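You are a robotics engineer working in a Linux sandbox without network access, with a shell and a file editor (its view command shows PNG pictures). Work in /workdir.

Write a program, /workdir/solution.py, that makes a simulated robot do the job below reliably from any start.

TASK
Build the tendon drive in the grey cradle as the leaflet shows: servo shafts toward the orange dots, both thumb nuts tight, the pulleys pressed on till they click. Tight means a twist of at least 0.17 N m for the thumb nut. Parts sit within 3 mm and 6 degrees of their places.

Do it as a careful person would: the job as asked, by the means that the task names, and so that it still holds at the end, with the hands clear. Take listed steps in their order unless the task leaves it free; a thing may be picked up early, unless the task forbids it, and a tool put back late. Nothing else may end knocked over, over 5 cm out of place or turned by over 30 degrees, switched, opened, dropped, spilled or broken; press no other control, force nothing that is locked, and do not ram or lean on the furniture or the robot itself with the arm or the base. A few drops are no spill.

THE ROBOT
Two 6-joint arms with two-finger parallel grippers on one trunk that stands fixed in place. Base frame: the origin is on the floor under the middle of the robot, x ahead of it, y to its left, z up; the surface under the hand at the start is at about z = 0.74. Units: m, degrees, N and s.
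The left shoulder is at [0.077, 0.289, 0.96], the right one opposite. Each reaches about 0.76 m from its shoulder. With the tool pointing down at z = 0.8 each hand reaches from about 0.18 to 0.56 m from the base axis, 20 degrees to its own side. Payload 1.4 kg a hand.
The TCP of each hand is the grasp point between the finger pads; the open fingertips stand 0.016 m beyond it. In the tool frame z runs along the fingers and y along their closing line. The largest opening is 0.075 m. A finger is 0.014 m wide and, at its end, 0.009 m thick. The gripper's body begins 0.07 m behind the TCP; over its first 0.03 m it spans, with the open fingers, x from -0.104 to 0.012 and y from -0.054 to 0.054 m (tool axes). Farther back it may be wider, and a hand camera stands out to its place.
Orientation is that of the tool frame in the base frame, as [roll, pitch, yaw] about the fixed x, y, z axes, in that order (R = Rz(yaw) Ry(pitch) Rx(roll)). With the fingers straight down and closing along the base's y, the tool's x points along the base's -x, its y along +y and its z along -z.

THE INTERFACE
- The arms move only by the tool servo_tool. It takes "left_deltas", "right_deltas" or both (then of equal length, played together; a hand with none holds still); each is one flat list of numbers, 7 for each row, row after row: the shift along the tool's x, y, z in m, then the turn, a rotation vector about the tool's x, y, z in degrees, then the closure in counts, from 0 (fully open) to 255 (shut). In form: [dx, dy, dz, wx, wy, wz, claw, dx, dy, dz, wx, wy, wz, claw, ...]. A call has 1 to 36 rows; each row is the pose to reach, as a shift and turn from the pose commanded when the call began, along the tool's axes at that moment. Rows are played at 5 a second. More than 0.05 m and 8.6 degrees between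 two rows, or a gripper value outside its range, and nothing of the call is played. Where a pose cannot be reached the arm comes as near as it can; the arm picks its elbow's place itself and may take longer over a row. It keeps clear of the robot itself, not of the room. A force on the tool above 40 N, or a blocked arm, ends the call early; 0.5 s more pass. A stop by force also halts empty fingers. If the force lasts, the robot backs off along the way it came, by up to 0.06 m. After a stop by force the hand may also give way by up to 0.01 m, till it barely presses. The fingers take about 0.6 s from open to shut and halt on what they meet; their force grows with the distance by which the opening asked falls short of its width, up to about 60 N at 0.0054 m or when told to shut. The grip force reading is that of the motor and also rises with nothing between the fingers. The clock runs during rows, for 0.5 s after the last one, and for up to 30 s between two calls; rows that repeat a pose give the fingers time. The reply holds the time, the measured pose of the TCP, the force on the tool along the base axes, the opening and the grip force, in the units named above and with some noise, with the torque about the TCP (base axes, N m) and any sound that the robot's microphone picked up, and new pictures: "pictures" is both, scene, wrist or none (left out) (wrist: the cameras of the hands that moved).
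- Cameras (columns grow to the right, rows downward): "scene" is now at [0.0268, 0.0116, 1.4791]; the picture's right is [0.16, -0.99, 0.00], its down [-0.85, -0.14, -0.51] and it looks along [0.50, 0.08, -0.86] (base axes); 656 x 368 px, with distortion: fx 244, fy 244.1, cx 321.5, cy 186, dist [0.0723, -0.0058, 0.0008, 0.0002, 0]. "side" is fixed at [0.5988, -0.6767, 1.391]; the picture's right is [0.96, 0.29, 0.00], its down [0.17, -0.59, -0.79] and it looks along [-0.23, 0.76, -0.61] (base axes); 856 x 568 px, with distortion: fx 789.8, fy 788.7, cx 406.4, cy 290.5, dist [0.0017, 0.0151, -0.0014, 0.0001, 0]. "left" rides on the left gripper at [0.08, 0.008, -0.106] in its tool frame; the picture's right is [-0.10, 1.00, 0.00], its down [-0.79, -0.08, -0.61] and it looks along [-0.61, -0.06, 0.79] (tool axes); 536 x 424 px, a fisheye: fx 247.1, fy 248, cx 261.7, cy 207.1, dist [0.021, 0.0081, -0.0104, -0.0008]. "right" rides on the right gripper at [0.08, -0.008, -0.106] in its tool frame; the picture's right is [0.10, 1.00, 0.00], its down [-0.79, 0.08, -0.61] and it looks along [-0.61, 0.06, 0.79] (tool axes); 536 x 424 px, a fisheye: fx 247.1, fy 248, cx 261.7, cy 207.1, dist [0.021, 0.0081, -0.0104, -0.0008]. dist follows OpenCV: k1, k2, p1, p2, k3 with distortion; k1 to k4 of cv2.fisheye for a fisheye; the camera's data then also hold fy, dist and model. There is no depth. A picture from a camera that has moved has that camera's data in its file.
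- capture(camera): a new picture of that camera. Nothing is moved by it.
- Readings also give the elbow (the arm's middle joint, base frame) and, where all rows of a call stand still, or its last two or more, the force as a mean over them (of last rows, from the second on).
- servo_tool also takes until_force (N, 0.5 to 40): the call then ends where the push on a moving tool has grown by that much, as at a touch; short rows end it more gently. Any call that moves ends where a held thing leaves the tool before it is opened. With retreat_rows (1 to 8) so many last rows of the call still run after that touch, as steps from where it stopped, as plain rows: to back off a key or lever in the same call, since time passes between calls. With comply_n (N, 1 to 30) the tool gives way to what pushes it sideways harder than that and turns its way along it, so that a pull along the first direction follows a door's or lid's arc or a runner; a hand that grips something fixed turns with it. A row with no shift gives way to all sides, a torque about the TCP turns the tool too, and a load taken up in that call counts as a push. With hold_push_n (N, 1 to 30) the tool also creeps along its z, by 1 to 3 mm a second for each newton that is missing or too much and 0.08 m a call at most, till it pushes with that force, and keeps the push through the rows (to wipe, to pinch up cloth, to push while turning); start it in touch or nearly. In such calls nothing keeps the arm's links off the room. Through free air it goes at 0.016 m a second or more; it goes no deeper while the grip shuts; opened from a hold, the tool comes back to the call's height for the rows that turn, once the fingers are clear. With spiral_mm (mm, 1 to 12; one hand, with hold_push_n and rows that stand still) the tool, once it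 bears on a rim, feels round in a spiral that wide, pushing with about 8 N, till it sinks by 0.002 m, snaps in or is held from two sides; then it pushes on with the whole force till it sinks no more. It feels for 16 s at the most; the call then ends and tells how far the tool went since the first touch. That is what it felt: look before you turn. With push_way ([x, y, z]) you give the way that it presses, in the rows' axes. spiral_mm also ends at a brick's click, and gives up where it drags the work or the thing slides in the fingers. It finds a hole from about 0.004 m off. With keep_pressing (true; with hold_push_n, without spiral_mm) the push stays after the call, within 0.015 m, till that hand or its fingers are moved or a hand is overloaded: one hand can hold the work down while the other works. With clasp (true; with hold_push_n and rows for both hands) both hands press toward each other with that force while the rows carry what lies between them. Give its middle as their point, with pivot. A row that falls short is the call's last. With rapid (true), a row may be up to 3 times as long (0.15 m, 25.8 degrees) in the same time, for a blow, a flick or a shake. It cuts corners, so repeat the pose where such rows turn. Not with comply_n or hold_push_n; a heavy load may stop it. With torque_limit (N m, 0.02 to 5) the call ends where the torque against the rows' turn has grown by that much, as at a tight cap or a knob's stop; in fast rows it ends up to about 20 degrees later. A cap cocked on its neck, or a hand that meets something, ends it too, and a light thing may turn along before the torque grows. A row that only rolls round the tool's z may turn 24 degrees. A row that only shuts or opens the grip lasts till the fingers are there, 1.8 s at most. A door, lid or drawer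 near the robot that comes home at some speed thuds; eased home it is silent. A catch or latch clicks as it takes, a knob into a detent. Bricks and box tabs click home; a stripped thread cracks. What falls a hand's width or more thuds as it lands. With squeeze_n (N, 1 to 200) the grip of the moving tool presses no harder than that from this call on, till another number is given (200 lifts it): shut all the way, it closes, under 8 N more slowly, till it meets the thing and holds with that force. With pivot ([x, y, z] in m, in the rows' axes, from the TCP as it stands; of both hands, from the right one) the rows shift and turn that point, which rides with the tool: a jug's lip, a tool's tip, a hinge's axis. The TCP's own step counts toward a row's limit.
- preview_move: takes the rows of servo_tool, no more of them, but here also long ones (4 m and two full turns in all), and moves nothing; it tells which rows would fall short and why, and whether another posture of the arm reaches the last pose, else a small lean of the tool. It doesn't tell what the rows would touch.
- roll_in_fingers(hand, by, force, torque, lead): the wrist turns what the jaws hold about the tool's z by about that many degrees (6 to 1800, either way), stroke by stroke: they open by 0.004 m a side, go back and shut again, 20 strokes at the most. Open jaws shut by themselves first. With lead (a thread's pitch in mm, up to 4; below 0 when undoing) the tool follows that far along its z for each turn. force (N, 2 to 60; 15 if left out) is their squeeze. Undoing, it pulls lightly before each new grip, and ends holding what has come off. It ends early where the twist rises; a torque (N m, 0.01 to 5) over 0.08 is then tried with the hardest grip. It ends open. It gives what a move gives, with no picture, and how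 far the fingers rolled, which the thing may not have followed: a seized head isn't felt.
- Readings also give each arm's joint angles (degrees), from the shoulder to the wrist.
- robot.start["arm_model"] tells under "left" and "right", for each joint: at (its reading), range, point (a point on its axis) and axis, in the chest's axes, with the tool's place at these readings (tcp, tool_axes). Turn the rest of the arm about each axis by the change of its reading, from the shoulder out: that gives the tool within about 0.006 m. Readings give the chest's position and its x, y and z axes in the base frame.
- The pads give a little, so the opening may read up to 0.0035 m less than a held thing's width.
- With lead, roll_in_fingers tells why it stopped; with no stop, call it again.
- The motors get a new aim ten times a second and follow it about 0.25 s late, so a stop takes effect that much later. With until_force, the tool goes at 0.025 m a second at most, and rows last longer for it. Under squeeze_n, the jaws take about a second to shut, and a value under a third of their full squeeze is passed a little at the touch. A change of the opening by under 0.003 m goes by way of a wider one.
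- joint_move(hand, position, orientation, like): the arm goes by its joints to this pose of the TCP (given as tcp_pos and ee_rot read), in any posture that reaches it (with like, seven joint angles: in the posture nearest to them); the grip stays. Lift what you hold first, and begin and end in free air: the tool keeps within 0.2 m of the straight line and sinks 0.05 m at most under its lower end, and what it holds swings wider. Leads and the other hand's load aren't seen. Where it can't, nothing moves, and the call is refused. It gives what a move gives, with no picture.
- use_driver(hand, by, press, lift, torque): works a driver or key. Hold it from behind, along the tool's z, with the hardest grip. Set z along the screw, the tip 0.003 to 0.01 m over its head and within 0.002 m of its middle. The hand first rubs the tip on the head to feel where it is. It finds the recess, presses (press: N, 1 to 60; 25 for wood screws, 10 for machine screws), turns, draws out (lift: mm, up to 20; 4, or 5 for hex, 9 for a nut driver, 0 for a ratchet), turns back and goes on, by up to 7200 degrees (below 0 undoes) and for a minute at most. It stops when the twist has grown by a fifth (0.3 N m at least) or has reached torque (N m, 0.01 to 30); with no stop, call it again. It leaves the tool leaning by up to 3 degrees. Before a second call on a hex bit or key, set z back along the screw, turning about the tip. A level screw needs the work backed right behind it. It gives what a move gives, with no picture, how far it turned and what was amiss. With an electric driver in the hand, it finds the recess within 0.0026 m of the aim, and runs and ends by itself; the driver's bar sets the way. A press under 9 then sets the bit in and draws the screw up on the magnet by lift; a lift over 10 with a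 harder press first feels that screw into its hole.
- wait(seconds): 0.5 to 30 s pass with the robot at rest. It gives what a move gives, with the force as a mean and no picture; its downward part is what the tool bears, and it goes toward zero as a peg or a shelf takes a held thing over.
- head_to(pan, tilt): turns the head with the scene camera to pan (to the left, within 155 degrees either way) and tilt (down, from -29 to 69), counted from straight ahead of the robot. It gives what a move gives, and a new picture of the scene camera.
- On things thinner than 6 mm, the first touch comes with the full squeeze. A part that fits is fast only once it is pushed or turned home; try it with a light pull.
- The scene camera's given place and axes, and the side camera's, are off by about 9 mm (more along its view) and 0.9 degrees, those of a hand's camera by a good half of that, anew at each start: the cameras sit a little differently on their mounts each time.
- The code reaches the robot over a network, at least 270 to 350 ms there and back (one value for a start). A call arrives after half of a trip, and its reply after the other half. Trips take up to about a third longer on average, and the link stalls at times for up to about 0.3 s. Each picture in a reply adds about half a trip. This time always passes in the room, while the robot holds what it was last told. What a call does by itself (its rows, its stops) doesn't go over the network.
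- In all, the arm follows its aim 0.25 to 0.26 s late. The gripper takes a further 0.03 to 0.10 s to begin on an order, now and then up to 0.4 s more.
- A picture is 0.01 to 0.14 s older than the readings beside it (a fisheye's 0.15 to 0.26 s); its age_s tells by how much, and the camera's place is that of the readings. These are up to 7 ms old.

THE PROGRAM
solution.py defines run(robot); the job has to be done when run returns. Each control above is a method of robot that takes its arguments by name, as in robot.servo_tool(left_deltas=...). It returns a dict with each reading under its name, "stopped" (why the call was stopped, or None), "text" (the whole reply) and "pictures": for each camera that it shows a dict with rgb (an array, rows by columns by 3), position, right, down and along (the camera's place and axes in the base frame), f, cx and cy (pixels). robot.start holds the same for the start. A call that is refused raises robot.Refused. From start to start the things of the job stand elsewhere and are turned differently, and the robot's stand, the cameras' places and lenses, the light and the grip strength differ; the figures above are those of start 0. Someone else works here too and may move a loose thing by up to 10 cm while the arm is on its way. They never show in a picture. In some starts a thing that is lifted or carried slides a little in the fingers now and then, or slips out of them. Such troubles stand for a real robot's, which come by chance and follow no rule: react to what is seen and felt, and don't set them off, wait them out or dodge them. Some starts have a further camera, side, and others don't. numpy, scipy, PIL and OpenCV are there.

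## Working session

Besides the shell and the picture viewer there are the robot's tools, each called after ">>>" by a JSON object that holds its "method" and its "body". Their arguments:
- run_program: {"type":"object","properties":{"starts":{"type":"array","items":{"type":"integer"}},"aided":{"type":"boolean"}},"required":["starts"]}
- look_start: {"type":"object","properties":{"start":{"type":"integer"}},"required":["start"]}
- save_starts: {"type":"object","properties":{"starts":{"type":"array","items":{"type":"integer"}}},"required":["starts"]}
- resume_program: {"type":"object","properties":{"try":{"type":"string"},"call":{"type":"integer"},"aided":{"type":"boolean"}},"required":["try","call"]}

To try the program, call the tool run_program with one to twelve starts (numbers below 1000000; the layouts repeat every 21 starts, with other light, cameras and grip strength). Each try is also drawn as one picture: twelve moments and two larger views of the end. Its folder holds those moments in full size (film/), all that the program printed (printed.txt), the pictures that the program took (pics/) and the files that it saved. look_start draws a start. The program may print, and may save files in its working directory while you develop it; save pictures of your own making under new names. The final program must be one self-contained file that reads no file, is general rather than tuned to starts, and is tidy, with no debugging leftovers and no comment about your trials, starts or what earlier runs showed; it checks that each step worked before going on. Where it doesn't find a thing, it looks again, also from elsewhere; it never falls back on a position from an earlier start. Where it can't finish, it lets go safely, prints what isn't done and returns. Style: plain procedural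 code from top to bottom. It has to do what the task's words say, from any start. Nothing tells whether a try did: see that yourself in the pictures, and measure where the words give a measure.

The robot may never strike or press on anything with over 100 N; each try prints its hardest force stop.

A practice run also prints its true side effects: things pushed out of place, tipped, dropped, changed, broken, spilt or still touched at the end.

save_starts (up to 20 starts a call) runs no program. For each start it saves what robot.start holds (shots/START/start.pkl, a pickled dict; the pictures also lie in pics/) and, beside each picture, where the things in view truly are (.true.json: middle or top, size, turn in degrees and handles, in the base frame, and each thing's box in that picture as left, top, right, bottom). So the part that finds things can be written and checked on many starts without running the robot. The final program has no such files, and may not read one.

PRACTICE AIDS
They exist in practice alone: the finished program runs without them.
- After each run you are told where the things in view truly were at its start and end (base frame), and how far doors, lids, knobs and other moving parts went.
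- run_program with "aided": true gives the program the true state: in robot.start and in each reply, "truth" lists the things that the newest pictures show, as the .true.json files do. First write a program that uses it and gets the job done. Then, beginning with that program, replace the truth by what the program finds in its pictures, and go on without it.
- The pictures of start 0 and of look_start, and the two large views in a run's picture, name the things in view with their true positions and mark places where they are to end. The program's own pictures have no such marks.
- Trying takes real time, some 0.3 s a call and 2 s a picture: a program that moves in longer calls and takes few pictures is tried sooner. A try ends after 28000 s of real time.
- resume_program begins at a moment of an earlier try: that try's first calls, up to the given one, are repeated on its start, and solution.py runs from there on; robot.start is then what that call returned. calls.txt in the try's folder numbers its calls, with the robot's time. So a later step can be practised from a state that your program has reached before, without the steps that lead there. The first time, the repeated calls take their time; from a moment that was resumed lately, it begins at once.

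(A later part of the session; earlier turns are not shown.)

```bash
cd /workdir && ls runs | tail -15 && grep -nE "MOVE|SETBACK|HEARD|stroke|twists|check" runs/039_start194/notes.txt | head -120
```

```text
038_start172
038_start176
038_start184
039_start176
039_start179
039_start189
039_start190
039_start192
039_start193
039_start194
039_start196
039_start197
039_start200
039_start205
039_start207
15:24 76s MOVE servo [500. 167.] -168 left tilt 5 width 19.6 -> 1 [445.  11.] -178 cost 1.2
18:26 86s MOVE servo [500. 167.] -168 left tilt 5 width 19.6 -> 1 [445.  11.] -178 cost 1.2
34:50 126s   check [0.73, 0.56, 0.38] [ 0.2 -0.3  0.2] [ 0.7 -0.2  0.6] 
37:53 134s MOVE servo [457. 316.] 121 left tilt 0 width 19.6 -> 2 [444.  49.] 2 cost 8.3
40:55 143s MOVE servo [458. 319.] 119 left tilt 5 width 19.6 -> 2 [444.  49.] 2 cost 8.6
56:83 194s   check [0.63, 0.37, 0.19] [-0.1 -0.7 -0. ] [-0.7 -0.7  1.4] 
59:86 202s MOVE servo [538. 257.] 162 left tilt 5 width 19.6 -> None [352. 200.] -90 cost 13.6
62:88 214s MOVE servo [538. 257.] 164 left tilt 5 width 19.6 -> None [352. 200.] -90 cost 13.6
73:114 262s MOVE servo [352. 200.] -90 left tilt 10 width 19.6 -> 0 [446. -27.] 2 cost 6.7
76:117 275s MOVE servo [351. 201.] -90 left tilt 10 width 19.6 -> 0 [446. -27.] 2 cost 6.7
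92:140 319s   check [0.79, 0.38, 0.31] [ 0.  -0.6  0. ] [-0.2  0.5  0.2] 
95:143 328s MOVE plate [587. -33.] 34 left tilt 40/20/r-0/s0 width 46.8 -> 0 [445.  11.] 2 cost 8.2
98:145 339s MOVE plate [589. -38.] 34 left tilt 40/20/r0/s0 width 46.8 -> 0 [445.  11.] 2 cost 8.3
114:169 382s   check [0.96, 0.91, 0.56] [-0.8  0.4  0.4] [-0.3 -0.2  0. ] 
117:172 390s MOVE nut [ 394. -163.] 0 right tilt -0 width 24.4 -> 0 [447. -74.] 142 cost 2.9
120:174 399s MOVE nut [ 393. -161.] 0 right tilt -0 width 24.4 -> 0 [447. -74.] 142 cost 2.9
142:214 468s     twists [0.04, 0.01, -0.01, 0.02, 0.02, 0.06, 0.04] 23.4 23.4 [-0.5 -3.7 22.7] 
143:218 473s SETBACK the fingers missed the nut on its stud
146:227 499s   check [0.12, 0.14, 0.16] [-4.   0.3  1.9] [ 0.2 -0.4  0. ] 
147:227 499s SETBACK the nut is no longer at its place
151:235 520s MOVE nut [370.  -9.] 0 right tilt 5 width 24.4 -> 0 [447. -74.] 142 cost 4.5
154:237 530s MOVE nut [369.  -7.] 0 right tilt 5 width 24.4 -> 0 [447. -74.] 142 cost 4.5
158:243 542s SETBACK the hand stopped short of the table
161:249 554s MOVE nut [370.  -9.] 0 left tilt 5 width 24.4 -> 1 [442.  96.] 82 cost 4.7
164:251 564s MOVE nut [370. -10.] 0 left tilt 5 width 24.4 -> 1 [442.  96.] 82 cost 4.7
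180:279 615s     twists [0.03, 0.04, 0.08, 0.08, 0.05, 0.06, 0.05] 23.7 23.7 [-0.1 -0.6 18.1] 
181:285 625s     stroke 210 34 False 0.12 23.9 [-0.7 -1.5 13.4]
182:292 638s     stroke 210 209 False 0.11 23.9 [-0.5 -1.6 15.7]
183:299 651s     stroke 210 209 False 0.08 23.7 [-0.4 -0.8 14.5]
184:306 664s     stroke 210 209 False 0.12 23.6 [-1.1 -2.2 13.2]
185:313 678s     stroke 210 209 False 0.12 23.7 [-0.3 -0.8 12.9]
186:320 691s     stroke 210 209 False 0.07 23.6 [-0.9 -1.  13.2]
187:327 704s     stroke 210 209 False 0.04 23.5 [-0.5 -1.2 14.6]
188:334 717s     stroke 210 209 False 0.1 23.5 [-0.2 -0.9 14.1]
189:341 730s     stroke 210 209 False 0.09 23.5 [-1.5 -1.5 13.4]
190:348 742s     stroke 210 209 False 0.12 23.6 [-0.7 -1.2 13.3]
192:354 754s     stroke 210 209 True -0.16 23.6 [-0.1 -2.6 14. ]
194:369 776s     twists [0.15, 0.29, 0.26, 0.31, 0.21, 0.14, 0.25, 0.33, 0.38, 0.53] 23.4 23.2 [ 1.  -0.2 11.5] 0
196:372 780s   check [0.83, 0.66, 0.5] [0.1 0.1 0.1] [ 0.1 -0.5 -0. ] 
199:375 788s MOVE nut [ 448. -102.] 0 right tilt -0 width 24.4 -> 0 [447. -74.] 142 cost 9.1
202:377 797s MOVE nut [ 445. -102.] 0 right tilt -0 width 24.4 -> 0 [447. -74.] 142 cost 13.1
218:408 877s     twists [0.01, 0.0, 0.04, 0.0, 0.06, 0.01, 0.01] 23.4 23.4 [-1.4  1.6 10.9] 
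219:414 888s     stroke 210 34 False 0.06 23.2 [-0.3  1.3 13.5]
220:421 900s     stroke 210 209 False 0.08 23.3 [ 0.   0.6 13.3]
221:428 912s     stroke 210 209 False 0.05 23.4 [ 1.1  0.3 14.3]
222:435 924s     stroke 210 209 False 0.08 23.6 [-0.1 -0.2 12.9]
223:442 937s     stroke 210 208 False 0.04 23.6 [ 0.5  1.1 15.4]
224:449 950s     stroke 210 209 False 0.1 23.7 [-0.5  0.4 14.1]
225:456 962s     stroke 210 209 False 0.06 23.8 [ 0.   1.5 14.7]
226:463 976s     stroke 210 209 False 0.07 23.5 [ 0.6  0.6 16. ]
227:470 988s     stroke 210 208 False 0.04 23.8 [ 0.2  1.1 15.2]
228:477 1001s     stroke 210 209 False 0.03 23.7 [ 0.4 -0.4 13.7]
229:484 1014s     stroke 210 209 False 0.08 23.4 [-1.3  2.4 13. ]
230:491 1027s     stroke 210 209 False 0.07 23.3 [-0.4  1.6 16.4]
231:498 1040s     stroke 210 209 False 0.08 23.4 [-0.5  1.7 13.3]
232:505 1053s     stroke 210 209 False 0.02 23.4 [-0.1  1.1 13.8]
233:512 1065s     stroke 210 208 False 0.12 23.4 [-0.1  0.8 13.8]
234:519 1078s     stroke 210 209 False 0.04 23.7 [-0.3  0.5 14.5]
235:526 1091s     stroke 210 209 False 0.07 23.8 [ 0.  -0.6 12.1]
236:533 1104s     stroke 210 209 False 0.06 23.5 [-0.7  1.6 14.5]
237:540 1116s     stroke 210 209 False 0.02 23.4 [ 1.2 -0.7 13.8]
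238:547 1129s     stroke 210 209 False 0.09 23.5 [ 0.1  0.4 13.8]
239:554 1141s     stroke 210 209 False 0.1 23.3 [ 0.4  1.4 15.7]
240:561 1154s     stroke 210 209 False 0.05 23.4 [ 0.1  1.1 14. ]
241:568 1167s     stroke 210 209 False 0.04 23.3 [-0.7  0.2 13.2]
242:575 1180s     stroke 210 209 False 0.06 23.6 [-0.7  1.4 13.3]
243:582 1193s     stroke 210 209 False 0.05 23.6 [-0.6  0.  14.2]
244:589 1206s     stroke 210 209 False 0.09 23.6 [ 0.7 -0.1 14.7]
245:596 1218s     stroke 210 209 False 0.08 23.7 [-0.7 -1.1 11.9]
246:603 1231s     stroke 210 209 False -0.04 23.6 [-0.8 -0.3 13.1]
247:610 1244s     stroke 210 209 False 0.09 23.6 [-1.1  1.  11.9]
248:610 1244s SETBACK the nut does not come tight
251:618 1265s   check [0.91, 0.57, 0.2] [ 0.3 -0.6 -0.3] [-0.1  1.6 -0. ] 
252:624 1277s     stroke 210 -1 False 0.07 23.6 [-0.   0.8 13.3]
253:631 1290s     stroke 210 209 False 0.09 23.6 [-0.2  0.7 12.2]
254:638 1302s     stroke 210 209 False 0.05 23.5 [-0.4  1.2 13.5]
255:645 1314s     stroke 210 209 False 0.07 23.7 [ 0.4  0.2 11.7]
256:652 1327s     stroke 210 209 False 0.06 23.7 [-0.2  1.3 12.6]
257:659 1340s     stroke 210 209 False 0.1 23.5 [-0.3  0.8 12.7]
258:666 1352s     stroke 210 209 False 0.06 23.7 [-0.4  1.5 12.2]
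259:673 1364s     stroke 210 208 False 0.08 23.6 [-0.4  0.8 12.7]
260:680 1378s     stroke 210 209 False 0.06 23.7 [-2.2  2.2 11.4]
261:687 1390s     stroke 210 209 False 0.09 23.7 [-0.1  1.  15.1]
262:694 1403s     stroke 210 209 False 0.09 23.7 [ 0.   0.8 12.6]
263:701 1416s     stroke 210 209 False 0.05 23.6 [-0.3  0.8 12.6]
264:708 1429s     stroke 210 209 False 0.1 23.8 [ 0.2  0.1 12.8]
265:715 1441s     stroke 210 209 False 0.14 23.9 [-0.6  2.1 13.5]
266:722 1454s     stroke 210 209 False 0.09 23.5 [-1.2 -0.7 11.6]
267:729 1466s     stroke 210 209 False 0.07 24.0 [-0.   0.8 13.3]
268:736 1480s     stroke 210 209 False 0.06 24.0 [-1.3  1.5 12.9]
269:743 1492s     stroke 210 209 False 0.1 23.9 [-0.9  1.9 12.4]
270:750 1505s     stroke 210 209 False 0.06 24.0 [-0.9  1.2 15.4]
271:757 1518s     stroke 210 208 False 0.1 23.9 [-1.2  1.9 11.9]
272:764 1531s     stroke 210 209 False 0.03 24.0 [-0.2 -0.2 13.8]
273:771 1544s     stroke 210 209 False 0.09 24.1 [-0.8  0.6 13.3]
274:778 1556s     stroke 210 208 False 0.06 23.8 [-0.1 -0.  12.1]
275:785 1569s     stroke 210 209 False 0.02 23.5 [-0.5  0.7 13.8]
276:792 1582s     stroke 210 209 False 0.08 23.3 [-1.1  2.  14.2]
277:799 1595s     stroke 210 209 False 0.11 23.2 [-1.5  2.5 13.8]
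278:806 1608s     stroke 210 209 False 0.09 23.4 [ 0.7  0.  15.1]
279:813 1621s     stroke 210 209 False 0.08 23.9 [-0.9  1.3 12.5]
280:820 1633s     stroke 210 209 False 0.11 23.6 [-0.1 -0.3 13.3]
281:820 1633s SETBACK the nut does not come tight
284:828 1654s   check [0.74, 0.6, 0.22] [-0.1  0.   0.1] [ 0.2  1.7 -0. ] 
285:834 1665s     stroke 210 -1 False 0.04 23.7 [-0.6  1.2 12.8]
286:841 1678s     stroke 210 209 False 0.12 23.3 [-1.  2. 12.]
287:848 1691s     stroke 210 209 False 0.09 23.4 [-1.1  1.6 11.4]
288:855 1704s     stroke 210 209 False 0.11 23.6 [ 0.2  0.7 12.7]
289:862 1716s     stroke 210 209 False 0.11 23.7 [-0.3  1.4 14.8]
290:869 1730s     stroke 210 209 False 0.04 23.6 [-0.2  0.3 13. ]
291:876 1743s     stroke 210 209 False 0.06 23.7 [-0.7  1.5 13.3]
292:883 1756s     stroke 210 209 False 0.03 23.4 [ 0.3  1.1 12.9]
293:890 1768s     stroke 210 209 False 0.09 23.5 [-0.2  0.5 12.8]
294:897 1781s     stroke 210 209 False 0.04 23.4 [-0.3  1.  13.3]
295:904 1794s     stroke 210 209 False 0.06 23.6 [ 0.   0.4 13.5]
296:911 1807s     stroke 210 209 False 0.03 23.6 [-0.6  1.  12.6]
297:918 1820s     stroke 210 209 False 0.06 23.5 [-1.1  0.9 13.3]
298:925 1833s     stroke 210 209 False 0.06 23.6 [ 0.2  0.6 13.9]
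299:932 1846s     stroke 210 209 False 0.07 23.8 [-0.4  0.9 12.4]
300:939 1858s     stroke 210 209 False 0.09 23.6 [-0.7  0.8 12.9]
```

```bash
cd /workdir && cat dev/src/7_handling.py
```

```text
# ---------------------------------------------------------------- taking and putting parts

LIGHT_GRIP, CARRYING_GRIP, HARDEST_GRIP = 25, 32, 200
IN_FINGERS = (0.7, 0.3, 2.0, 0.5, 1.5, 0.5)
AFTER_TOUCH = (2.0, 0.5, 0.2, 0.5, 1.5, 0.5)
SLID = (100, 0, 0, 0, 300, 0)  # how these spreads grow with a slide
SLIDE = {"servo": 0.017, "plate": 0.009, "nut": 0.009, "pulley": 0.009}  # how far a part can slide and still be held
SINK = {"servo": 0.018, "plate": 0.0165, "nut": 0.006, "pulley": 0.006}  # how far it sinks when it enters its place


def inspect(job, move):
    """Measures the part of a move and its neighbours with a hand's camera. Gives the part."""
    thing, kind = move["thing"], move["thing"]["kind"]
    if thing.get("perched"):
        return thing
    job["loose"] = without(job["loose"], thing)
    sights = []
    for turn in (0, 70, -70):  # what is not clear from one side is looked at from others
        view = look_at(job, middle_of(thing), move["arm"], frame(turn=yawed(turn)) @ thing["pose"] @ move["approach"])
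        sights.append((identify(view, thing, job["built"] + job["loose"], job["drops"].get(kind)) if view else dict(thing, share=0.0), view))
        found = sights[-1][0]  # dev
        note("  inspect", round(found["share"], 2), mm(middle_of(found) - middle_of(thing)), round(apart(found["pose"], thing["pose"])[1]), found["fall"])  # dev
        view and show("inspect", view, [found], job["built"])  # dev
        if not DOUBTFUL < sights[-1][0]["share"] < SURE:
            break
    found, view = max(sights, key=lambda sight: sight[0]["share"])
    relief = relief_of(job["ground"], job["built"] + job["loose"])
    dropped = kind in job["drops"] and apart(job["drops"][kind], thing["pose"])[0] < 0.2
    if found.get("perched") or dropped and soundness(found, relief) < 0.65:
        found = max([found] + rummage(job, kind, middle_of(thing)), key=lambda each: soundness(each, relief) + 0.1 * (each is not found))
    if found.get("perched") and found["share"] > 0.45:
        job["loose"].append(found)
        return found
    distance, angle = apart(found["pose"], thing["pose"])
    if found["share"] < (DOUBTFUL if distance < 0.008 and angle < 20 else SURE):
        job["in vain"][kind].append(middle_of(thing))
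        raise Setback(f"the {kind} is not where it was")
    for other in job["loose"]:
        if other["kind"] == "rest" and kind == "plate" and not other.get("bare"):
            other["pose"] = raised(found["pose"], -REST_HEIGHT)
        elif other["kind"] != "rest" and apart(other["pose"], found["pose"])[0] < 0.13:
            seen = locate(view, other, job["built"] + job["loose"] + [found], 0.012, 10, ON_TABLE_NEARBY)
            other.update(dict(seen, pose=raised(seen["pose"], (other["pose"] - seen["pose"])[2, 3])) if seen["share"] > 0.7 else {})
    job["loose"].append(dict(found, measured=True))
    return job["loose"][-1]


def measure_load(job, arm, view):
    """Fits the held part in a picture. It may have slid in the fingers; once it has touched the work, it is on that or in it."""
    tool, load = tool_of(arm), arm["load"]
    about = frame(carry(tool, PADS), yawed(yaw_of(tool[:, 1:]) - 90))
    slides = [0, SINK[load["kind"]]] if load["touched"] else [0, -0.004, *np.arange(0.004, SLIDE[load["kind"]], 0.004)]
    spreads = np.add(AFTER_TOUCH if load["touched"] else IN_FINGERS, np.outer(np.abs(slides), SLID))
    spreads[:, 4] *= 0.25 if load["kind"] in ROUND else 1
    fits = [fit([view], thing_at(load["kind"], raised(tool @ load["taken"], -slide)), job["built"] + job["loose"], about, spread, (4, 3, 2, 2))
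            for slide, spread in zip(slides, spreads)]
    seen = fits[np.argmax([each["share"] - 10 * abs(slide) for each, slide in zip(fits, slides)])]
    change = inv(about) @ seen["pose"] @ inv(tool @ load["taken"]) @ about  # dev
    note("    load", [round(each["share"], 2) for each in fits], mm(change[:3, 3]), np.round(np.degrees(rotvec(change)), 1), "gap", mm(gap_of(arm)), truth_miss(arm, seen))  # dev
    show("load", view, [seen], job["built"])  # dev
    if seen["share"] > 0.3:
        load["pose"] = inv(tool) @ seen["pose"]


def clearance_at(arm, pose):
    """How high over the table the gripper is at a pose."""
    return gripper_at(pose, gap_of(arm))[:, 2].min() - TABLE


def touch_table(arm, pose):
    """Sets the open fingertips lightly on the table under a pose, and trims the arm's readings by that. Gives the change."""
    on_table = raised(pose, -clearance_at(arm, pose))
    steer(arm, on_table, 0.005)
    go(arm, bearing(arm, on_table, 3.5), 0.004)
    change = -clearance_at(arm, tool_of(arm))
    note("    table", mm(-change), arm["reply"][arm["hand"] + "_wrist_force"])  # dev
    if change < -0.0105:
        raise Setback("the hand stopped short of the table")
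    arm["trim"] = raised(arm["trim"], change)
    go(arm, raised(tool_of(arm), 0.005))
    return change


def grips(arm, move):
    """Whether the fingers stand as far apart as the part of a move is wide."""
    return -0.0045 < gap_of(arm) - move["width"] < 0.0015


def within_reach(arm, pose, leeway):
    """The pose, drawn toward the shoulder by up to a leeway if the elbow would be too straight."""
    way = (shoulder_of(arm["hand"]) - pose[:3, 3]) * [1, 1, 0]
    for step in np.arange(0, leeway, 0.0005):
        nearer = frame(step * way / np.linalg.norm(way)) @ pose
        if joints_for(arm["hand"], nearer)[2] > 25 and np.isfinite(strain_at(arm, nearer)):
            return nearer
    raise Setback("the part is out of this grasp's reach")


def take(arm, move, pose):
    """Grips the part that lies at a pose and lifts it. A grasp short of its middle goes a little deeper if the elbow allows."""
    kind, target = move["thing"]["kind"], pose @ move["approach"]
    short = (pose[:3, 3] - carry(target, PADS)) * [1, 1, 0] * (kind in SMALL and not any(move["thing"]["fall"]))
    aims = np.array([frame(step * short / max(np.linalg.norm(short), 0.004)) @ target for step in np.linspace(0, 0.004, 5)])
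    aim = aims[np.argmin(strain_at(arm, aims) - 2.0 * np.arange(5))]
    settle(arm, within_reach(arm, aim, 0.012 if kind == "servo" else 0.005), 0.0012)
    grip(arm, HARDEST_GRIP if kind == "pulley" and move["place"] is not None else CARRYING_GRIP)
    note("  gripped", mm(gap_of(arm)), mm(move["width"]), arm["reply"][arm["hand"] + "_grip_force"], mm((tool_of(arm) - target)[:3, 3]), mm((aim - target)[:2, 3]))  # dev
    if not grips(arm, move):
        raise Setback(f"the fingers missed the {kind}")
    taken = frame((inv(tool_of(arm)) @ target)[:3, 3] * [1, 0, 1]) @ inv(move["grasp"])
    arm["load"] = dict(thing_at(kind, taken), taken=taken, touched=False, opening=move["gap"], origin=move["origin"])
    arm["clicked"] = False
    rise(arm, 0.028, to_hover=True)


def fetch(job, move):
    """Comes down on the part of a move, sighting it from above and from between the fingers, and takes it up."""
    arm, thing, approach = move["arm"], move["thing"], move["approach"]
    job["loose"] = without(job["loose"], thing)
    others, height_spread = job["built"] + job["loose"], 2.5
    make_way(job, arm)
    arm["opening"] = move["gap"]
    travel(arm, hover_over(arm, thing["pose"] @ approach))
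    above = look(arm)
    thing = locate(above, thing, others, 0.015, 0)
    note("  sight", round(thing["share"], 2), mm((thing["pose"] - move["thing"]["pose"])[:3, 3]), truth_miss(arm, thing))  # dev
    show("above", above, [thing], others)  # dev
    if thing["share"] < DOUBTFUL:
        raise Setback(f"the {thing['kind']} is not where it was")
    arm["failed"].append(thing["pose"] @ approach)
    target = within_reach(arm, thing["pose"] @ approach, 0.03)
    settle(arm, raised(target, 0.02), 0.002)
    heights = gripper_at(target, move["gap"])[:, 2] - TABLE
    if heights.min() < 0.005 and GRIPPER[heights.argmin(), 2] > 0 and not thing.get("perched"):
        change = touch_table(arm, target)
        above["pose"], height_spread = raised(above["pose"], change), 0.3 if change > -0.005 else 4  # an early touch may not be the table's
        thing = locate(above, thing, others, 0.008, 0)
    else:
        steer(arm, raised(target, 0.003), 0.008)
    close, about, spread = look(arm), frame(middle_of(thing)), (3, 3, height_spread, 0.01, 0.01, 3)
    before = thing  # dev
    sight = above["pose"][:3, 3] - middle_of(thing)
    shifts = [frame(steps * height_spread / 1e3 * sight / sight[2]) for steps in (0, 1.6, -1.6)]  # the first picture leaves open how far off it is
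    thing = max((fit([above, close], dict(thing, pose=shift @ thing["pose"]), others, shift @ about, spread, WIDE_RADII) for shift in shifts),
                key=lambda seen: seen["share"])
    alone = fit([close], thing, others, about, spread, WIDE_RADII)  # dev
    note("  sight", round(alone["share"], 2), round(thing["share"], 2), mm((alone["pose"] - before["pose"])[:3, 3]), mm((thing["pose"] - before["pose"])[:3, 3]), truth_miss(arm, thing))  # dev
    show("close", close, [thing], others)  # dev
    if len(edges_of(close, thing, others)[0]) > 20 and fit([close], thing, others, about, spread, WIDE_RADII)["share"] < 0.12:
        raise Setback(f"the {thing['kind']} is not where it was")
    for rest in loose_of(job, "rest") if thing["kind"] == "plate" else ():
        rest["bare"] = True
    move["origin"] = thing["pose"] @ approach @ inv(move["grasp"])
    take(arm, move, thing["pose"])
    arm["failed"].pop()


def draw_nearer(job, plate):
    """Hooks the fingers behind one rail of the rest, and draws it a little toward the arm with the plate on it."""
    rest = frame([*plate["pose"][:2, 3], TABLE], yawed((yaw_of(plate["pose"]) + 90) % 180 - 90))
    hooks = rest @ [grasp_at(heading, tilt, (0.046, y), 0.006) for y in (-0.062, 0.062) for heading in range(-20, 21, 10) for tilt in (45, 50)]
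    reliefs, way = reliefs_of(job["ground"], job["built"] + [thing for thing in job["loose"] if thing["kind"] in SMALL]), -rest[:3, 0]
    costs = np.array([costs_at(arm, hooks, 0.003, reliefs) + costs_at(arm, frame(0.056 * way) @ hooks, 0.003, reliefs) for arm in job["arms"]])
    if np.isinf(costs.min()):
        raise Setback("the plate is out of the hands' reach")
    arm, hook = job["arms"][costs.min(1).argmin()], hooks[costs.min(0).argmin()]
    note("  hook", np.round(costs.min(1), 1), mm(hook[:3, 3]), np.round(joints_for(arm["hand"], hook)))  # dev
    make_way(job, arm)
    arm["opening"] = 0.003
    travel(arm, hover_over(arm, hook))
    seen = locate(look(arm), plate, job["built"] + job["loose"], 0.008, 0)
    note("  sight", round(seen["share"], 2), mm((seen["pose"] - plate["pose"])[:3, 3]), truth_miss(arm, seen))  # dev
    if seen["share"] < DOUBTFUL:
        raise Setback("the plate is not where it was")
    steer(arm, seen["pose"] @ inv(plate["pose"]) @ hook, 0.01)
    job["drawn"] = True
    for _ in range(4):
        if apart(tool_of(arm), aim_of(arm))[0] < 0.012:
            go(arm, frame(0.014 * way) @ aim_of(arm), 0.004)
            note("    drawn", mm((tool_of(arm) - aim_of(arm))[:3, 3]), arm["reply"][arm["hand"] + "_wrist_force"])  # dev
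            show("drawn", look(arm), [], [])  # dev
            note([(t["name"], t["centre"], t["yaw"], t["tilt"]) for t in arm["reply"].get("truth", []) if "plate" in t["name"]])  # dev
    go(arm, frame(-0.004 * way) @ tool_of(arm))
    rise(arm, 0.028, to_hover=True)


def holding_at(arm, pose):
    """The tool's pose that has the held part at a pose."""
    return pose @ inv(arm["load"]["pose"])


def let_go(arm, opening):
    """Takes the strain off the arm, opens the fingers and lifts them clear."""
    if arm["load"]:
        go(arm, tool_of(arm))
    arm["load"] = None
    open_to(arm, opening)
    rise(arm, 0.04)


def set_down(job, arm, goal):
    """Lowers the held part over a pose till it or the fingers touch, and lets it go."""
    kind, opening = arm["load"]["kind"], arm["load"]["opening"]
    travel(arm, hover_over(arm, holding_at(arm, goal)))
    measure_load(job, arm, look(arm))
    low = raised(holding_at(arm, goal), max(0, -clearance_at(arm, holding_at(arm, goal))))
    steer(arm, raised(low, 0.008))
    steer(arm, low, 0.005)
    go(arm, bearing(arm, low, 3.5), 0.004)
    note("  set down", mm((load_of(arm)["pose"] - goal)[:3, 3]))  # dev
    let_go(arm, opening)
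    if goal[2, 2] > 0.9:
        job["loose"].append(dict(thing_at(kind, frame(goal[:3, 3], yawed(yaw_of(goal)))), measured=True))
    else:
        job["drops"][kind] = goal
    show("down", look(arm), job["loose"][-1:], [])  # dev


# ---------------------------------------------------------------- fitting parts in the cradle

ENTRY = {"servo": 0.018, "plate": 0.0165, "nut": 0.0117, "pulley": 0.006}  # how high over its place a part first meets the work
HOME = {"servo": 0.009, "plate": 0.0045, "nut": 0.009, "pulley": -0.0015}  # under what height it reads when it is pressed in
PRESS = {"servo": 4, "plate": 5, "nut": 3, "pulley": 19}
PROBES = ((0, 0), (0, 0), (0, 0), (2, 0), (-2, 0), (0, 1.5), (0, -1.5), (4, 0), (-4, 0), (0, 0), (2, 0), (-2, 0))  # mm along and across the view
TIGHT = 0.29  # the twist to which the nuts are turned, over that of a free one, in N m


def miss_of(arm, goal):
    """How far the held part lies from a goal."""
    return (load_of(arm)["pose"] - goal)[:3, 3]


def report(arm, goal, tag):  # dev
    note("   ", tag, mm((load_of(arm)["pose"] - goal)[:3, 3]), np.round(np.degrees(rotvec(inv(goal) @ load_of(arm)["pose"])), 1), "F", arm["reply"][arm["hand"] + "_wrist_force"], "click" * arm["clicked"])  # dev


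def insert(job, arm, goal):
    """Lowers the held part into its place and presses it home. Where it lands on the work instead, that
    tells how low it sits in the fingers, and the camera tells how to aim better."""
    load, lead = arm["load"], np.zeros(3)
    kind, entry = load["kind"], ENTRY[load["kind"]]
    measure_load(job, arm, look_at_work(job, arm))
    steer(arm, holding_at(arm, raised(goal, entry + 0.008)))
    measure_load(job, arm, look_at_work(job, arm))
    for probe in PROBES:
        aim = frame(lead + yawed(yaw_of(tool_of(arm)[:, 1:]) - 90) @ [*probe, 0] / 1e3) @ goal
        settle(arm, holding_at(arm, raised(aim, entry + 0.004)))
        report(arm, goal, "lined")  # dev
        steer(arm, holding_at(arm, raised(aim, entry - 0.003)), 0.003)
        go(arm, bearing(arm, holding_at(arm, raised(aim, entry)), 3), 0.004)
        report(arm, goal, "landed")  # dev
        entered = miss_of(arm, goal)[2] < entry - 0.003
        pushes = [(aim, PRESS[kind] - 3 * (not entered)), (raised(aim, entry), 2)]  # a part that jams may slide in as the push eases
        for pose, force in pushes if entered or kind == "pulley" else ():
            go(arm, bearing(arm, holding_at(arm, pose), force), 0.005)
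            report(arm, goal, "pressed")  # dev
            if miss_of(arm, goal)[2] < HOME[kind] and np.linalg.norm(miss_of(arm, aim)[:2]) < 0.005 or kind == "pulley" and arm["clicked"]:
                return
        load["taken"] = load["pose"] = inv(tool_of(arm)) @ raised(load_of(arm)["pose"], entry - miss_of(arm, goal)[2])
        load["touched"] = True
        measure_load(job, arm, look_at_work(job, arm))
        report(arm, goal, "stuck")  # dev
        if kind == "pulley" and (arm["clicked"] or miss_of(arm, goal)[2] < entry / 2 and np.linalg.norm(miss_of(arm, goal)[:2]) < 0.004):
            return
        lead = np.clip(-0.5 * miss_of(arm, aim), -0.0012, 0.0012) * [1, 1, 0]
        go(arm, raised(tool_of(arm), 0.009), 0.008)
    raise Setback(f"the {kind} does not go in")


def press_home(arm, move):
    """Presses with the shut fingertips on a pulley that sits on its shaft, till it has clicked and stays so."""
    pose = move["goal"] @ move["grasp"]
    pose = frame(carry(move["goal"], BOUNDS["pulley"]["hi"] * UP) - carry(pose, FINGERTIPS)) @ pose
    open_to(arm, 0.003)
    for force in (14, 18, 22):
        settle(arm, raised(pose, 0.006))
        go(arm, bearing(arm, pose, force), 0.005)
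        note("    thumb", mm((tool_of(arm) - pose)[:3, 3]), arm["reply"][arm["hand"] + "_wrist_force"], arm["clicked"])  # dev
        go(arm, raised(pose, 0.006), 0.008)
        if arm["clicked"]:
            rise(arm, 0.025)
            return
    raise Setback("the pulley does not click")


def turn_gently(arm, begin, axis, degrees, limit):
    """Turns the held nut clockwise in small steps, till the twist stays over a limit or the grip slips. Gives the twists."""
    twists, gap = [], gap_of(arm)
    for angle in range(5, degrees + 1, 5):
        if play(arm, [spun(begin, axis, -angle)] * 3) or gap_of(arm) < gap - 0.0012:
            break
        twists.append(arm["reply"][arm["hand"] + "_torque"][2])
        if len(twists) > 2 and np.median(twists[-3:]) > limit:
            break
    note("    twists", twists, mm(gap), mm(gap_of(arm)), mm(carry(tool_of(arm), PADS) - axis), true_yaw(arm, axis) if limit < 9 else "")  # dev
    return twists


def start_nut(arm, goal):
    """Starts the held nut on its thread, and notes the twist of a nut that runs free."""
    twists = turn_gently(arm, bearing(arm, holding_at(arm, raised(goal, 0.0057)), 2), goal[:3, 3], 35, np.inf)
    arm["free twist"], arm["load"] = np.median(twists or arm["free twist"]), None


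def screw_down(arm, move):
    """Runs the nut down its stud stroke by stroke with a light grip, and tightens it with a hard one."""
    axis, stroke, low = move["goal"][:3, 3], min(round(STROKE_COST / move["ease"]), 210), move["goal"] @ move["grasp"]
    high, angles = raised(low, 0.003), np.linspace(0, -stroke, int(stroke / 22) + 2)
    seated, twists, free = False, [], arm["free twist"]
    for _ in range(4000 // stroke + 10):
        open_to(arm, move["width"] + 0.01)
        turned = (yaw_of(high[:, 1:]) - yaw_of(tool_of(arm)[:, 1:]) + 20) % 360 - 21
        play(arm, [spun(high, axis, angle) for angle in angles[angles > -turned][::-1]], rapid=True)
        settle(arm, low) if seated else steer(arm, high)
        grip(arm, HARDEST_GRIP if seated else LIGHT_GRIP)
        if not grips(arm, move):
            raise Setback("the fingers missed the nut on its stud")
        if seated:
            twists += turn_gently(arm, aim_of(arm), axis, min(stroke, 60), free + TIGHT)
            if np.median(twists[-3:]) > free + TIGHT or len(twists) > 40 and np.median(twists[-9:]) > free + 0.8 * TIGHT:
                return
            seated = np.mean(twists[-6:]) > free + 0.08
        else:
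            seated, twists = play(arm, [spun(high, axis, angle) for angle in angles[1:]], rapid=True, torque_limit=0.15), [0.0] * 2
            note("    stroke", stroke, round(turned), seated, arm["reply"][arm["hand"] + "_torque"][2], mm(gap_of(arm)), mm(carry(tool_of(arm), PADS) - axis))  # dev
    raise Setback("the nut does not come tight")


def seen_in_cradle(job, move):
    """Looks from above for the part of a move at its place, or else over it. Gives it as seen, and whether it sits."""
    arm, kind, goal = move["arm"], move["thing"]["kind"], move["goal"]
    view, others = look_at_work(job, arm), job["built"] + job["loose"]
    fits = [fit([view], thing_at(kind, raised(goal, share * ENTRY[kind])), others, goal, (3, 3, 3, 2, 2, 3), (6, 4, 3, 2)) for share in (0, 0.5, 1)]
    sits = fits[0]["share"] > 0.35 and apart(fits[0]["pose"], goal)[0] < 0.003
    note("  check", [round(seen["share"], 2) for seen in fits], mm((fits[0]["pose"] - goal)[:3, 3]), np.round(np.degrees(rotvec(inv(goal) @ fits[0]["pose"])), 1), truth_miss(arm, thing_at(kind, goal)))  # dev
    show("check", view, fits[:1], job["built"])  # dev
    return fits[0] if sits else max(fits, key=lambda seen: seen["share"]), sits


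def install(job, move):
    """Fits the part of a move in its place, lets it go and looks whether it sits."""
    arm, kind, goal = move["arm"], move["thing"]["kind"], move["goal"]
    if arm["load"]:
        arm["trim"] = np.eye(4)
        travel(arm, raised(holding_at(arm, goal), ENTRY[kind] + 0.025))
    job["begun"] = move
    if arm["load"]:
        insert(job, arm, goal)
    if kind == "nut":
        if arm["load"]:
            start_nut(arm, goal)
        screw_down(arm, move)
    let_go(arm, move["width"] + LOOSE)
    if not seen_in_cradle(job, move)[1]:
        raise Setback(f"the {kind} does not sit in its place")
    if kind == "pulley" and not arm["clicked"]:
        press_home(arm, move)
    job["built"].append(dict(thing_at(kind, goal), place=move["place"]))
    job["begun"] = None


def go_on_with(job, move):
    """Looks again at a place where a fitting went wrong. A part that lies there is taken up and fitted anew,
    unless it is a nut on its stud or a pulley that has clicked home."""
    arm, kind, goal = move["arm"], move["thing"]["kind"], move["goal"]
    make_way(job, arm)
    arm["opening"], arm["trim"], job["begun"] = move["width"] + LOOSE, np.eye(4), None
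    travel(arm, raised(goal @ move["grasp"], 0.04))
    seen, sits = seen_in_cradle(job, move)
    if seen["share"] < 0.3:
        raise Setback(f"the {kind} is no longer at its place")
    pose = frame(seen["pose"][:3, 3], goal[:3, :3])
    steer(arm, raised(pose @ move["grasp"], 0.003), 0.015)
    if not (kind == "pulley" and sits and arm["clicked"] or kind == "nut" and np.linalg.norm((pose - goal)[:2, 3]) < 0.003):
        take(arm, dict(move, approach=move["grasp"]), pose)
    install(job, move)
```

```bash
cd /workdir && sed -n 115,222p runs/039_start194/notes.txt; cat runs/039_start194/printed.txt | tail -30; ls runs/039_start194 runs/039_start194/film
```

```text
169 382s CHECKPOINT nut
172 390s survey [('re', 589.0, -38.0, 0), ('pu', 620.0, -206.0, 0.82), ('pu', 528.0, -174.0, 0.78), ('pu', 343.0, 102.0, 0.76), ('nu', 371.0, -9.0, 0.98), ('nu', 394.0, -163.0, 0.98)]
172 390s MOVE nut [ 394. -163.] 0 right tilt -0 width 24.4 -> 0 [447. -74.] 142 cost 2.9
174 399s     lies [0.95] -0.01
174 399s   inspect 0.95 [-1.5  1.3 -0. ] 0 (0, 0, 0)
174 399s MOVE nut [ 393. -161.] 0 right tilt -0 width 24.4 -> 0 [447. -74.] 142 cost 2.9
176 404s   sight 0.9 [0.9 0.  0. ] 
178 407s     settled 2 [1.  1.2 0.6] 0.19
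180 411s     table -1.5 [1.2, 0.6, 2.5]
182 413s   sight 0.35 0.58 [ 0.3  0.3 -0.5] [ 0.3  0.  -0.5] 
185 418s     settled 3 [-0.1  0.1 -0.6] 0.08
186 419s   gripped 23.4 24.4 32.9 [-0.5  0.3 -0.8] [-0.  0.]
187 421s CHECKPOINT held
190 431s     work 0.74 [-0.2  0.1  0.5] [ 0.2  0.1 -0.2]
190 431s     load [0.57, 0.6, 0.8, 0.21] [ 0.9  0.1 -1.4] [-0.   0.5  0. ] gap 23.4 
192 434s     work 0.74 [-0.9  0.9 -0. ] [0.1 0.1 0.2]
192 434s     load [0.53, 0.49, 0.74, 0.2] [ 0.8  0.1 -1.4] [-0.   0.5  0. ] gap 23.4 
196 441s     settled 4 [ 0.8  1.2 -0.3] 0.4
196 441s     lined [ 0.9  1.3 15.4] [-0.3 -0.  -0.2] F [0.2, -0.2, 0.7] 
198 444s     landed [-1.  -0.1 10.8] [ 0.  -0.1  0.1] F [-1.0, -0.6, 2.5] 
199 445s     work 0.78 [ 1.5 -1.   0.3] [ 0.1  0.  -0.2]
199 445s     load [0.68, 0.76] [ 3.8  0.3 -6. ] [ 0.1 -0.3  0. ] gap 23.4 
199 445s     stuck [-2.9  1.1  5.8] [ 0.1 -0.5 -0.1] F [-0.4, 0.0, 2.3] 
204 452s     settled 4 [-0.   0.4 -0.1] 0.14
204 452s     lined [ 1.2 -0.1 15.6] [-0.  -0.1 -0.1] F [0.3, 0.1, -0.5] 
206 456s     landed [-2.  -1.6  6.2] [ 0.9 -0.5 -0. ] F [-0.5, -0.4, 0.5] 
207 458s     pressed [-1.3 -2.7  5.7] [ 0.9 -0.5 -0.2] F [1.1, 1.2, 5.6] 
214 468s     twists [0.04, 0.01, -0.01, 0.02, 0.02, 0.06, 0.04] 23.4 23.4 [-0.5 -3.7 22.7] 
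218 473s SETBACK the fingers missed the nut on its stud
224 488s CHECKPOINT nut
227 499s     work 0.65 [-0.3 -0.4  0.9] [ 0.3 -0.1 -0.2]
227 499s   check [0.12, 0.14, 0.16] [-4.   0.3  1.9] [ 0.2 -0.4  0. ] 
227 499s SETBACK the nut is no longer at its place
233 515s CHECKPOINT nut
234 517s survey [('re', 589.0, -38.0, 0), ('pu', 620.0, -206.0, 0.82), ('pu', 528.0, -174.0, 0.78), ('pu', 343.0, 102.0, 0.76), ('nu', 371.0, -8.0, 0.98)]
235 520s survey [('re', 589.0, -38.0, 0), ('pu', 620.0, -207.0, 0.96), ('pu', 528.0, -173.0, 0.89), ('pu', 343.0, 105.0, 0.75), ('nu', 370.0, -9.0, 1.0), ('nu', 448.0, -103.0, 1.0)]
235 520s MOVE nut [370.  -9.] 0 right tilt 5 width 24.4 -> 0 [447. -74.] 142 cost 4.5
237 530s     lies [0.91] -0.01
237 530s   inspect 0.91 [-1.2  1.9  0. ] 0 (0, 0, 0)
237 530s MOVE nut [369.  -7.] 0 right tilt 5 width 24.4 -> 0 [447. -74.] 142 cost 4.5
239 536s   sight 0.88 [ 0.5 -0.   0. ] 
241 539s     settled 2 [-0.9 -0.5 -1.4] 0.22
243 542s     table 12.1 [-2.7, -1.6, 9.0]
243 542s SETBACK the hand stopped short of the table
248 553s CHECKPOINT nut
249 554s survey [('re', 589.0, -38.0, 0), ('pu', 620.0, -206.0, 0.81), ('pu', 529.0, -173.0, 0.73), ('pu', 343.0, 103.0, 0.72), ('nu', 370.0, -9.0, 0.98), ('nu', 448.0, -103.0, 0.97)]
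249 554s MOVE nut [370.  -9.] 0 left tilt 5 width 24.4 -> 1 [442.  96.] 82 cost 4.7
251 564s     lies [0.97] -0.02
251 564s   inspect 0.97 [ 0. -1.  0.] 0 (0, 0, 0)
251 564s MOVE nut [370. -10.] 0 left tilt 5 width 24.4 -> 1 [442.  96.] 82 cost 4.7
253 570s   sight 0.93 [0.9 0.9 0. ] 
255 573s     settled 2 [0.5 0.1 0.7] 0.19
257 577s     table 1.4 [-0.7, -0.1, 4.1]
259 579s   sight 0.38 0.55 [-0.7 -0.7 -0.6] [ 0.  -0.2 -0.6] 
261 582s     settled 2 [-0.4 -0.4 -0.9] 0.15
262 584s   gripped 23.7 24.4 32.4 [ 0.7  0.  -0.9] [-0.  0.]
263 586s CHECKPOINT held
266 594s     work 0.93 [-1.1 -2.   0.3] [ 0.   0.1 -0.1]
266 594s     load [0.63, 0.47, 0.75, 0.24] [ 1.2  0.1 -1.2] [-0.   0.3  0. ] gap 23.7 
268 597s     work 0.97 [-0.2  0.1  0.8] [-0.   0.3  0.1]
268 597s     load [0.7, 0.56, 0.82, 0.27] [ 1.2  0.1 -1.1] [0.  0.3 0. ] gap 23.7 
269 600s     settled 1 [-0.7 -0.2 -0.7] 0.33
269 600s     lined [-0.8 -0.2 15. ] [ 0.2 -0.   0.2] F [-0.2, 0.8, -0.4] 
271 603s     landed [-0.4  0.7  6.3] [ 0.1 -0.   0. ] F [0.9, -0.7, 1.9] 
272 605s     pressed [-0.8 -0.8  5.6] [ 0.   0.1 -0.2] F [-3.0, 3.1, 5.5] 
279 615s     twists [0.03, 0.04, 0.08, 0.08, 0.05, 0.06, 0.05] 23.7 23.7 [-0.1 -0.6 18.1] 
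285 625s     stroke 210 34 False 0.12 23.9 [-0.7 -1.5 13.4]
292 638s     stroke 210 209 False 0.11 23.9 [-0.5 -1.6 15.7]
299 651s     stroke 210 209 False 0.08 23.7 [-0.4 -0.8 14.5]
306 664s     stroke 210 209 False 0.12 23.6 [-1.1 -2.2 13.2]
313 678s     stroke 210 209 False 0.12 23.7 [-0.3 -0.8 12.9]
320 691s     stroke 210 209 False 0.07 23.6 [-0.9 -1.  13.2]
327 704s     stroke 210 209 False 0.04 23.5 [-0.5 -1.2 14.6]
334 717s     stroke 210 209 False 0.1 23.5 [-0.2 -0.9 14.1]
341 730s     stroke 210 209 False 0.09 23.5 [-1.5 -1.5 13.4]
348 742s     stroke 210 209 False 0.12 23.6 [-0.7 -1.2 13.3]
354 754s     SHORT 2.6 9.9 ['stopped in row 7 (left hand): the torque grew by the amount asked; the commanded pose is now the measured one']
354 754s     stroke 210 209 True -0.16 23.6 [-0.1 -2.6 14. ]
358 760s     settled 2 [-0.2  0.7 -0.1] 0.36
369 776s     twists [0.15, 0.29, 0.26, 0.31, 0.21, 0.14, 0.25, 0.33, 0.38, 0.53] 23.4 23.2 [ 1.  -0.2 11.5] 0
372 780s     work 0.85 [ 1.6  1.5 -0.5] [ 0.1 -0.3  0.1]
372 780s   check [0.83, 0.66, 0.5] [0.1 0.1 0.1] [ 0.1 -0.5 -0. ] 
372 780s CHECKPOINT nut
375 788s survey [('re', 589.0, -38.0, 0), ('pu', 620.0, -205.0, 0.8), ('pu', 528.0, -174.0, 0.78), ('pu', 344.0, 103.0, 0.64), ('nu', 448.0, -102.0, 0.97)]
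375 788s MOVE nut [ 448. -102.] 0 right tilt -0 width 24.4 -> 0 [447. -74.] 142 cost 9.1
377 797s     lies [0.91] 0.19
377 797s   inspect 0.91 [-2.8  0.8  0. ] 0 (0, 0, 0)
377 797s MOVE nut [ 445. -102.] 0 right tilt -0 width 24.4 -> 0 [447. -74.] 142 cost 13.1
379 825s   sight 0.98 [ 0.4 -0.6 -0. ] 
381 828s     settled 2 [ 0.9 -0.3 -0.1] 0.42
383 832s     table -1.0 [0.2, 0.0, 2.7]
385 834s   sight 0.0 0.98 [-0. -0.  0.] [-0. -0.  0.] 
387 838s     settled 2 [ 1.1 -0.1  0. ] 0.42
388 840s   gripped 23.9 24.4 32.9 [ 2.9 -0.8  0.6] [ 0. -0.]
389 841s CHECKPOINT held
392 852s     work 0.73 [-0.3  0.3  0.6] [ 0.3  0.  -0.1]
392 852s     load [0.77, 0.73, 0.25, 0.22] [0.1 0.2 1.1] [ 0. -0. -0.] gap 23.4 
394 856s     work 0.75 [ 0.2 -0.8 -0.1] [ 0.1  0.1 -0. ]
394 856s     load [0.73, 0.66, 0.7, 0.21] [0.1 0.2 1.1] [-0. -0. -0.] gap 23.4 
398 862s     settled 4 [1.6 0.5 0.2] 0.35
398 862s     lined [ 1.7  0.6 15.9] [-0.2  0.1  0.2] F [1.9, 1.2, -1.0] 
400 866s     landed [-1.8 -0.9  5.4] [ 0.5 -0.5  0.2] F [0.7, 1.4, -0.1] 
401 867s     pressed [-1.5 -1.1 -0.5] [ 0.4 -0.5  0.2] F [1.0, 2.6, 4.0] 
408 877s     twists [0.01, 0.0, 0.04, 0.0, 0.06, 0.01, 0.01] 23.4 23.4 [-1.4  1.6 10.9] 
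414 888s     stroke 210 34 False 0.06 23.2 [-0.3  1.3 13.5]
421 900s     stroke 210 209 False 0.08 23.3 [ 0.   0.6 13.3]
428 912s     stroke 210 209 False 0.05 23.4 [ 1.1  0.3 14.3]
435 924s     stroke 210 209 False 0.08 23.6 [-0.1 -0.2 12.9]
the fingers missed the nut on its stud
the nut is no longer at its place
the hand stopped short of the table
the nut does not come tight
the nut does not come tight
the nut does not come tight
the nut does not come tight
the nut does not come tight
the nut does not come tight
the nut does not come tight
Not done: 1 x nut, 3 x pulley
calls 1875 sim 3585.2 real 5577 cpu 159
runs/039_start194:
calls.txt
film
film.png
log.pkl
notes.txt
pics
printed.txt
solution.py
state023.pkl
state035.pkl
state050.pkl
state068.pkl
state083.pkl
state100.pkl
state1035.pkl
state110.pkl
state1245.pkl
state126.pkl
state140.pkl
state1455.pkl
state155.pkl
state1665.pkl
state169.pkl
state187.pkl
state1875.pkl
state224.pkl
state233.pkl
state248.pkl
state263.pkl
state372.pkl
state389.pkl
state615.pkl
state825.pkl
v007_cradle.jpg
v009_cradle.jpg
v012_cradle.jpg
v016_cradle.jpg
v018_cradle.jpg
v021_cradle.jpg
v024_survey.jpg
v026_inspect.jpg
v028_above.jpg
v031_close.jpg
v037_load.jpg
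v039_load.jpg
v050_check.jpg
v053_survey.jpg
v055_inspect.jpg
v057_above.jpg
v062_close.jpg
v071_load.jpg
v073_load.jpg
v083_check.jpg
v086_survey.jpg
v088_inspect.jpg
v090_above.jpg
v096_close.jpg
v1033_setback.jpg
v1038_check.jpg
v103_load.jpg
v110_down.jpg
v114_survey.jpg
v117_inspect.jpg
v119_above.jpg
v123_close.jpg
v1243_setback.jpg
v1248_check.jpg
v129_load.jpg
v131_load.jpg
v140_check.jpg
v143_survey.jpg
v1453_setback.jpg
v1458_check.jpg
v145_inspect.jpg
v147_above.jpg
v151_close.jpg
v157_load.jpg
v159_load.jpg
v1663_setback.jpg
v1668_check.jpg
v169_check.jpg
v172_survey.jpg
v174_inspect.jpg
v176_above.jpg
v182_close.jpg
v1873_setback.jpg
v190_load.jpg
v192_load.jpg
v199_load.jpg
v221_setback.jpg
v227_check.jpg
v230_setback.jpg
v234_survey.jpg
v235_survey.jpg
v237_inspect.jpg
v239_above.jpg
v246_setback.jpg
v249_survey.jpg
v251_inspect.jpg
v253_above.jpg
v259_close.jpg
v266_load.jpg
v268_load.jpg
v372_check.jpg
v375_survey.jpg
v377_inspect.jpg
v379_above.jpg
v385_close.jpg
v392_load.jpg
v394_load.jpg
v613_setback.jpg
v618_check.jpg
v823_setback.jpg
v828_check.jpg

runs/039_start194/film:
00_0s.png
01_85s.png
02_214s.png
03_390s.png
04_649s.png
05_875s.png
06_1332s.png
07_1822s.png
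08_2240s.png
09_2616s.png
10_3216s.png
11_3585s.png
```

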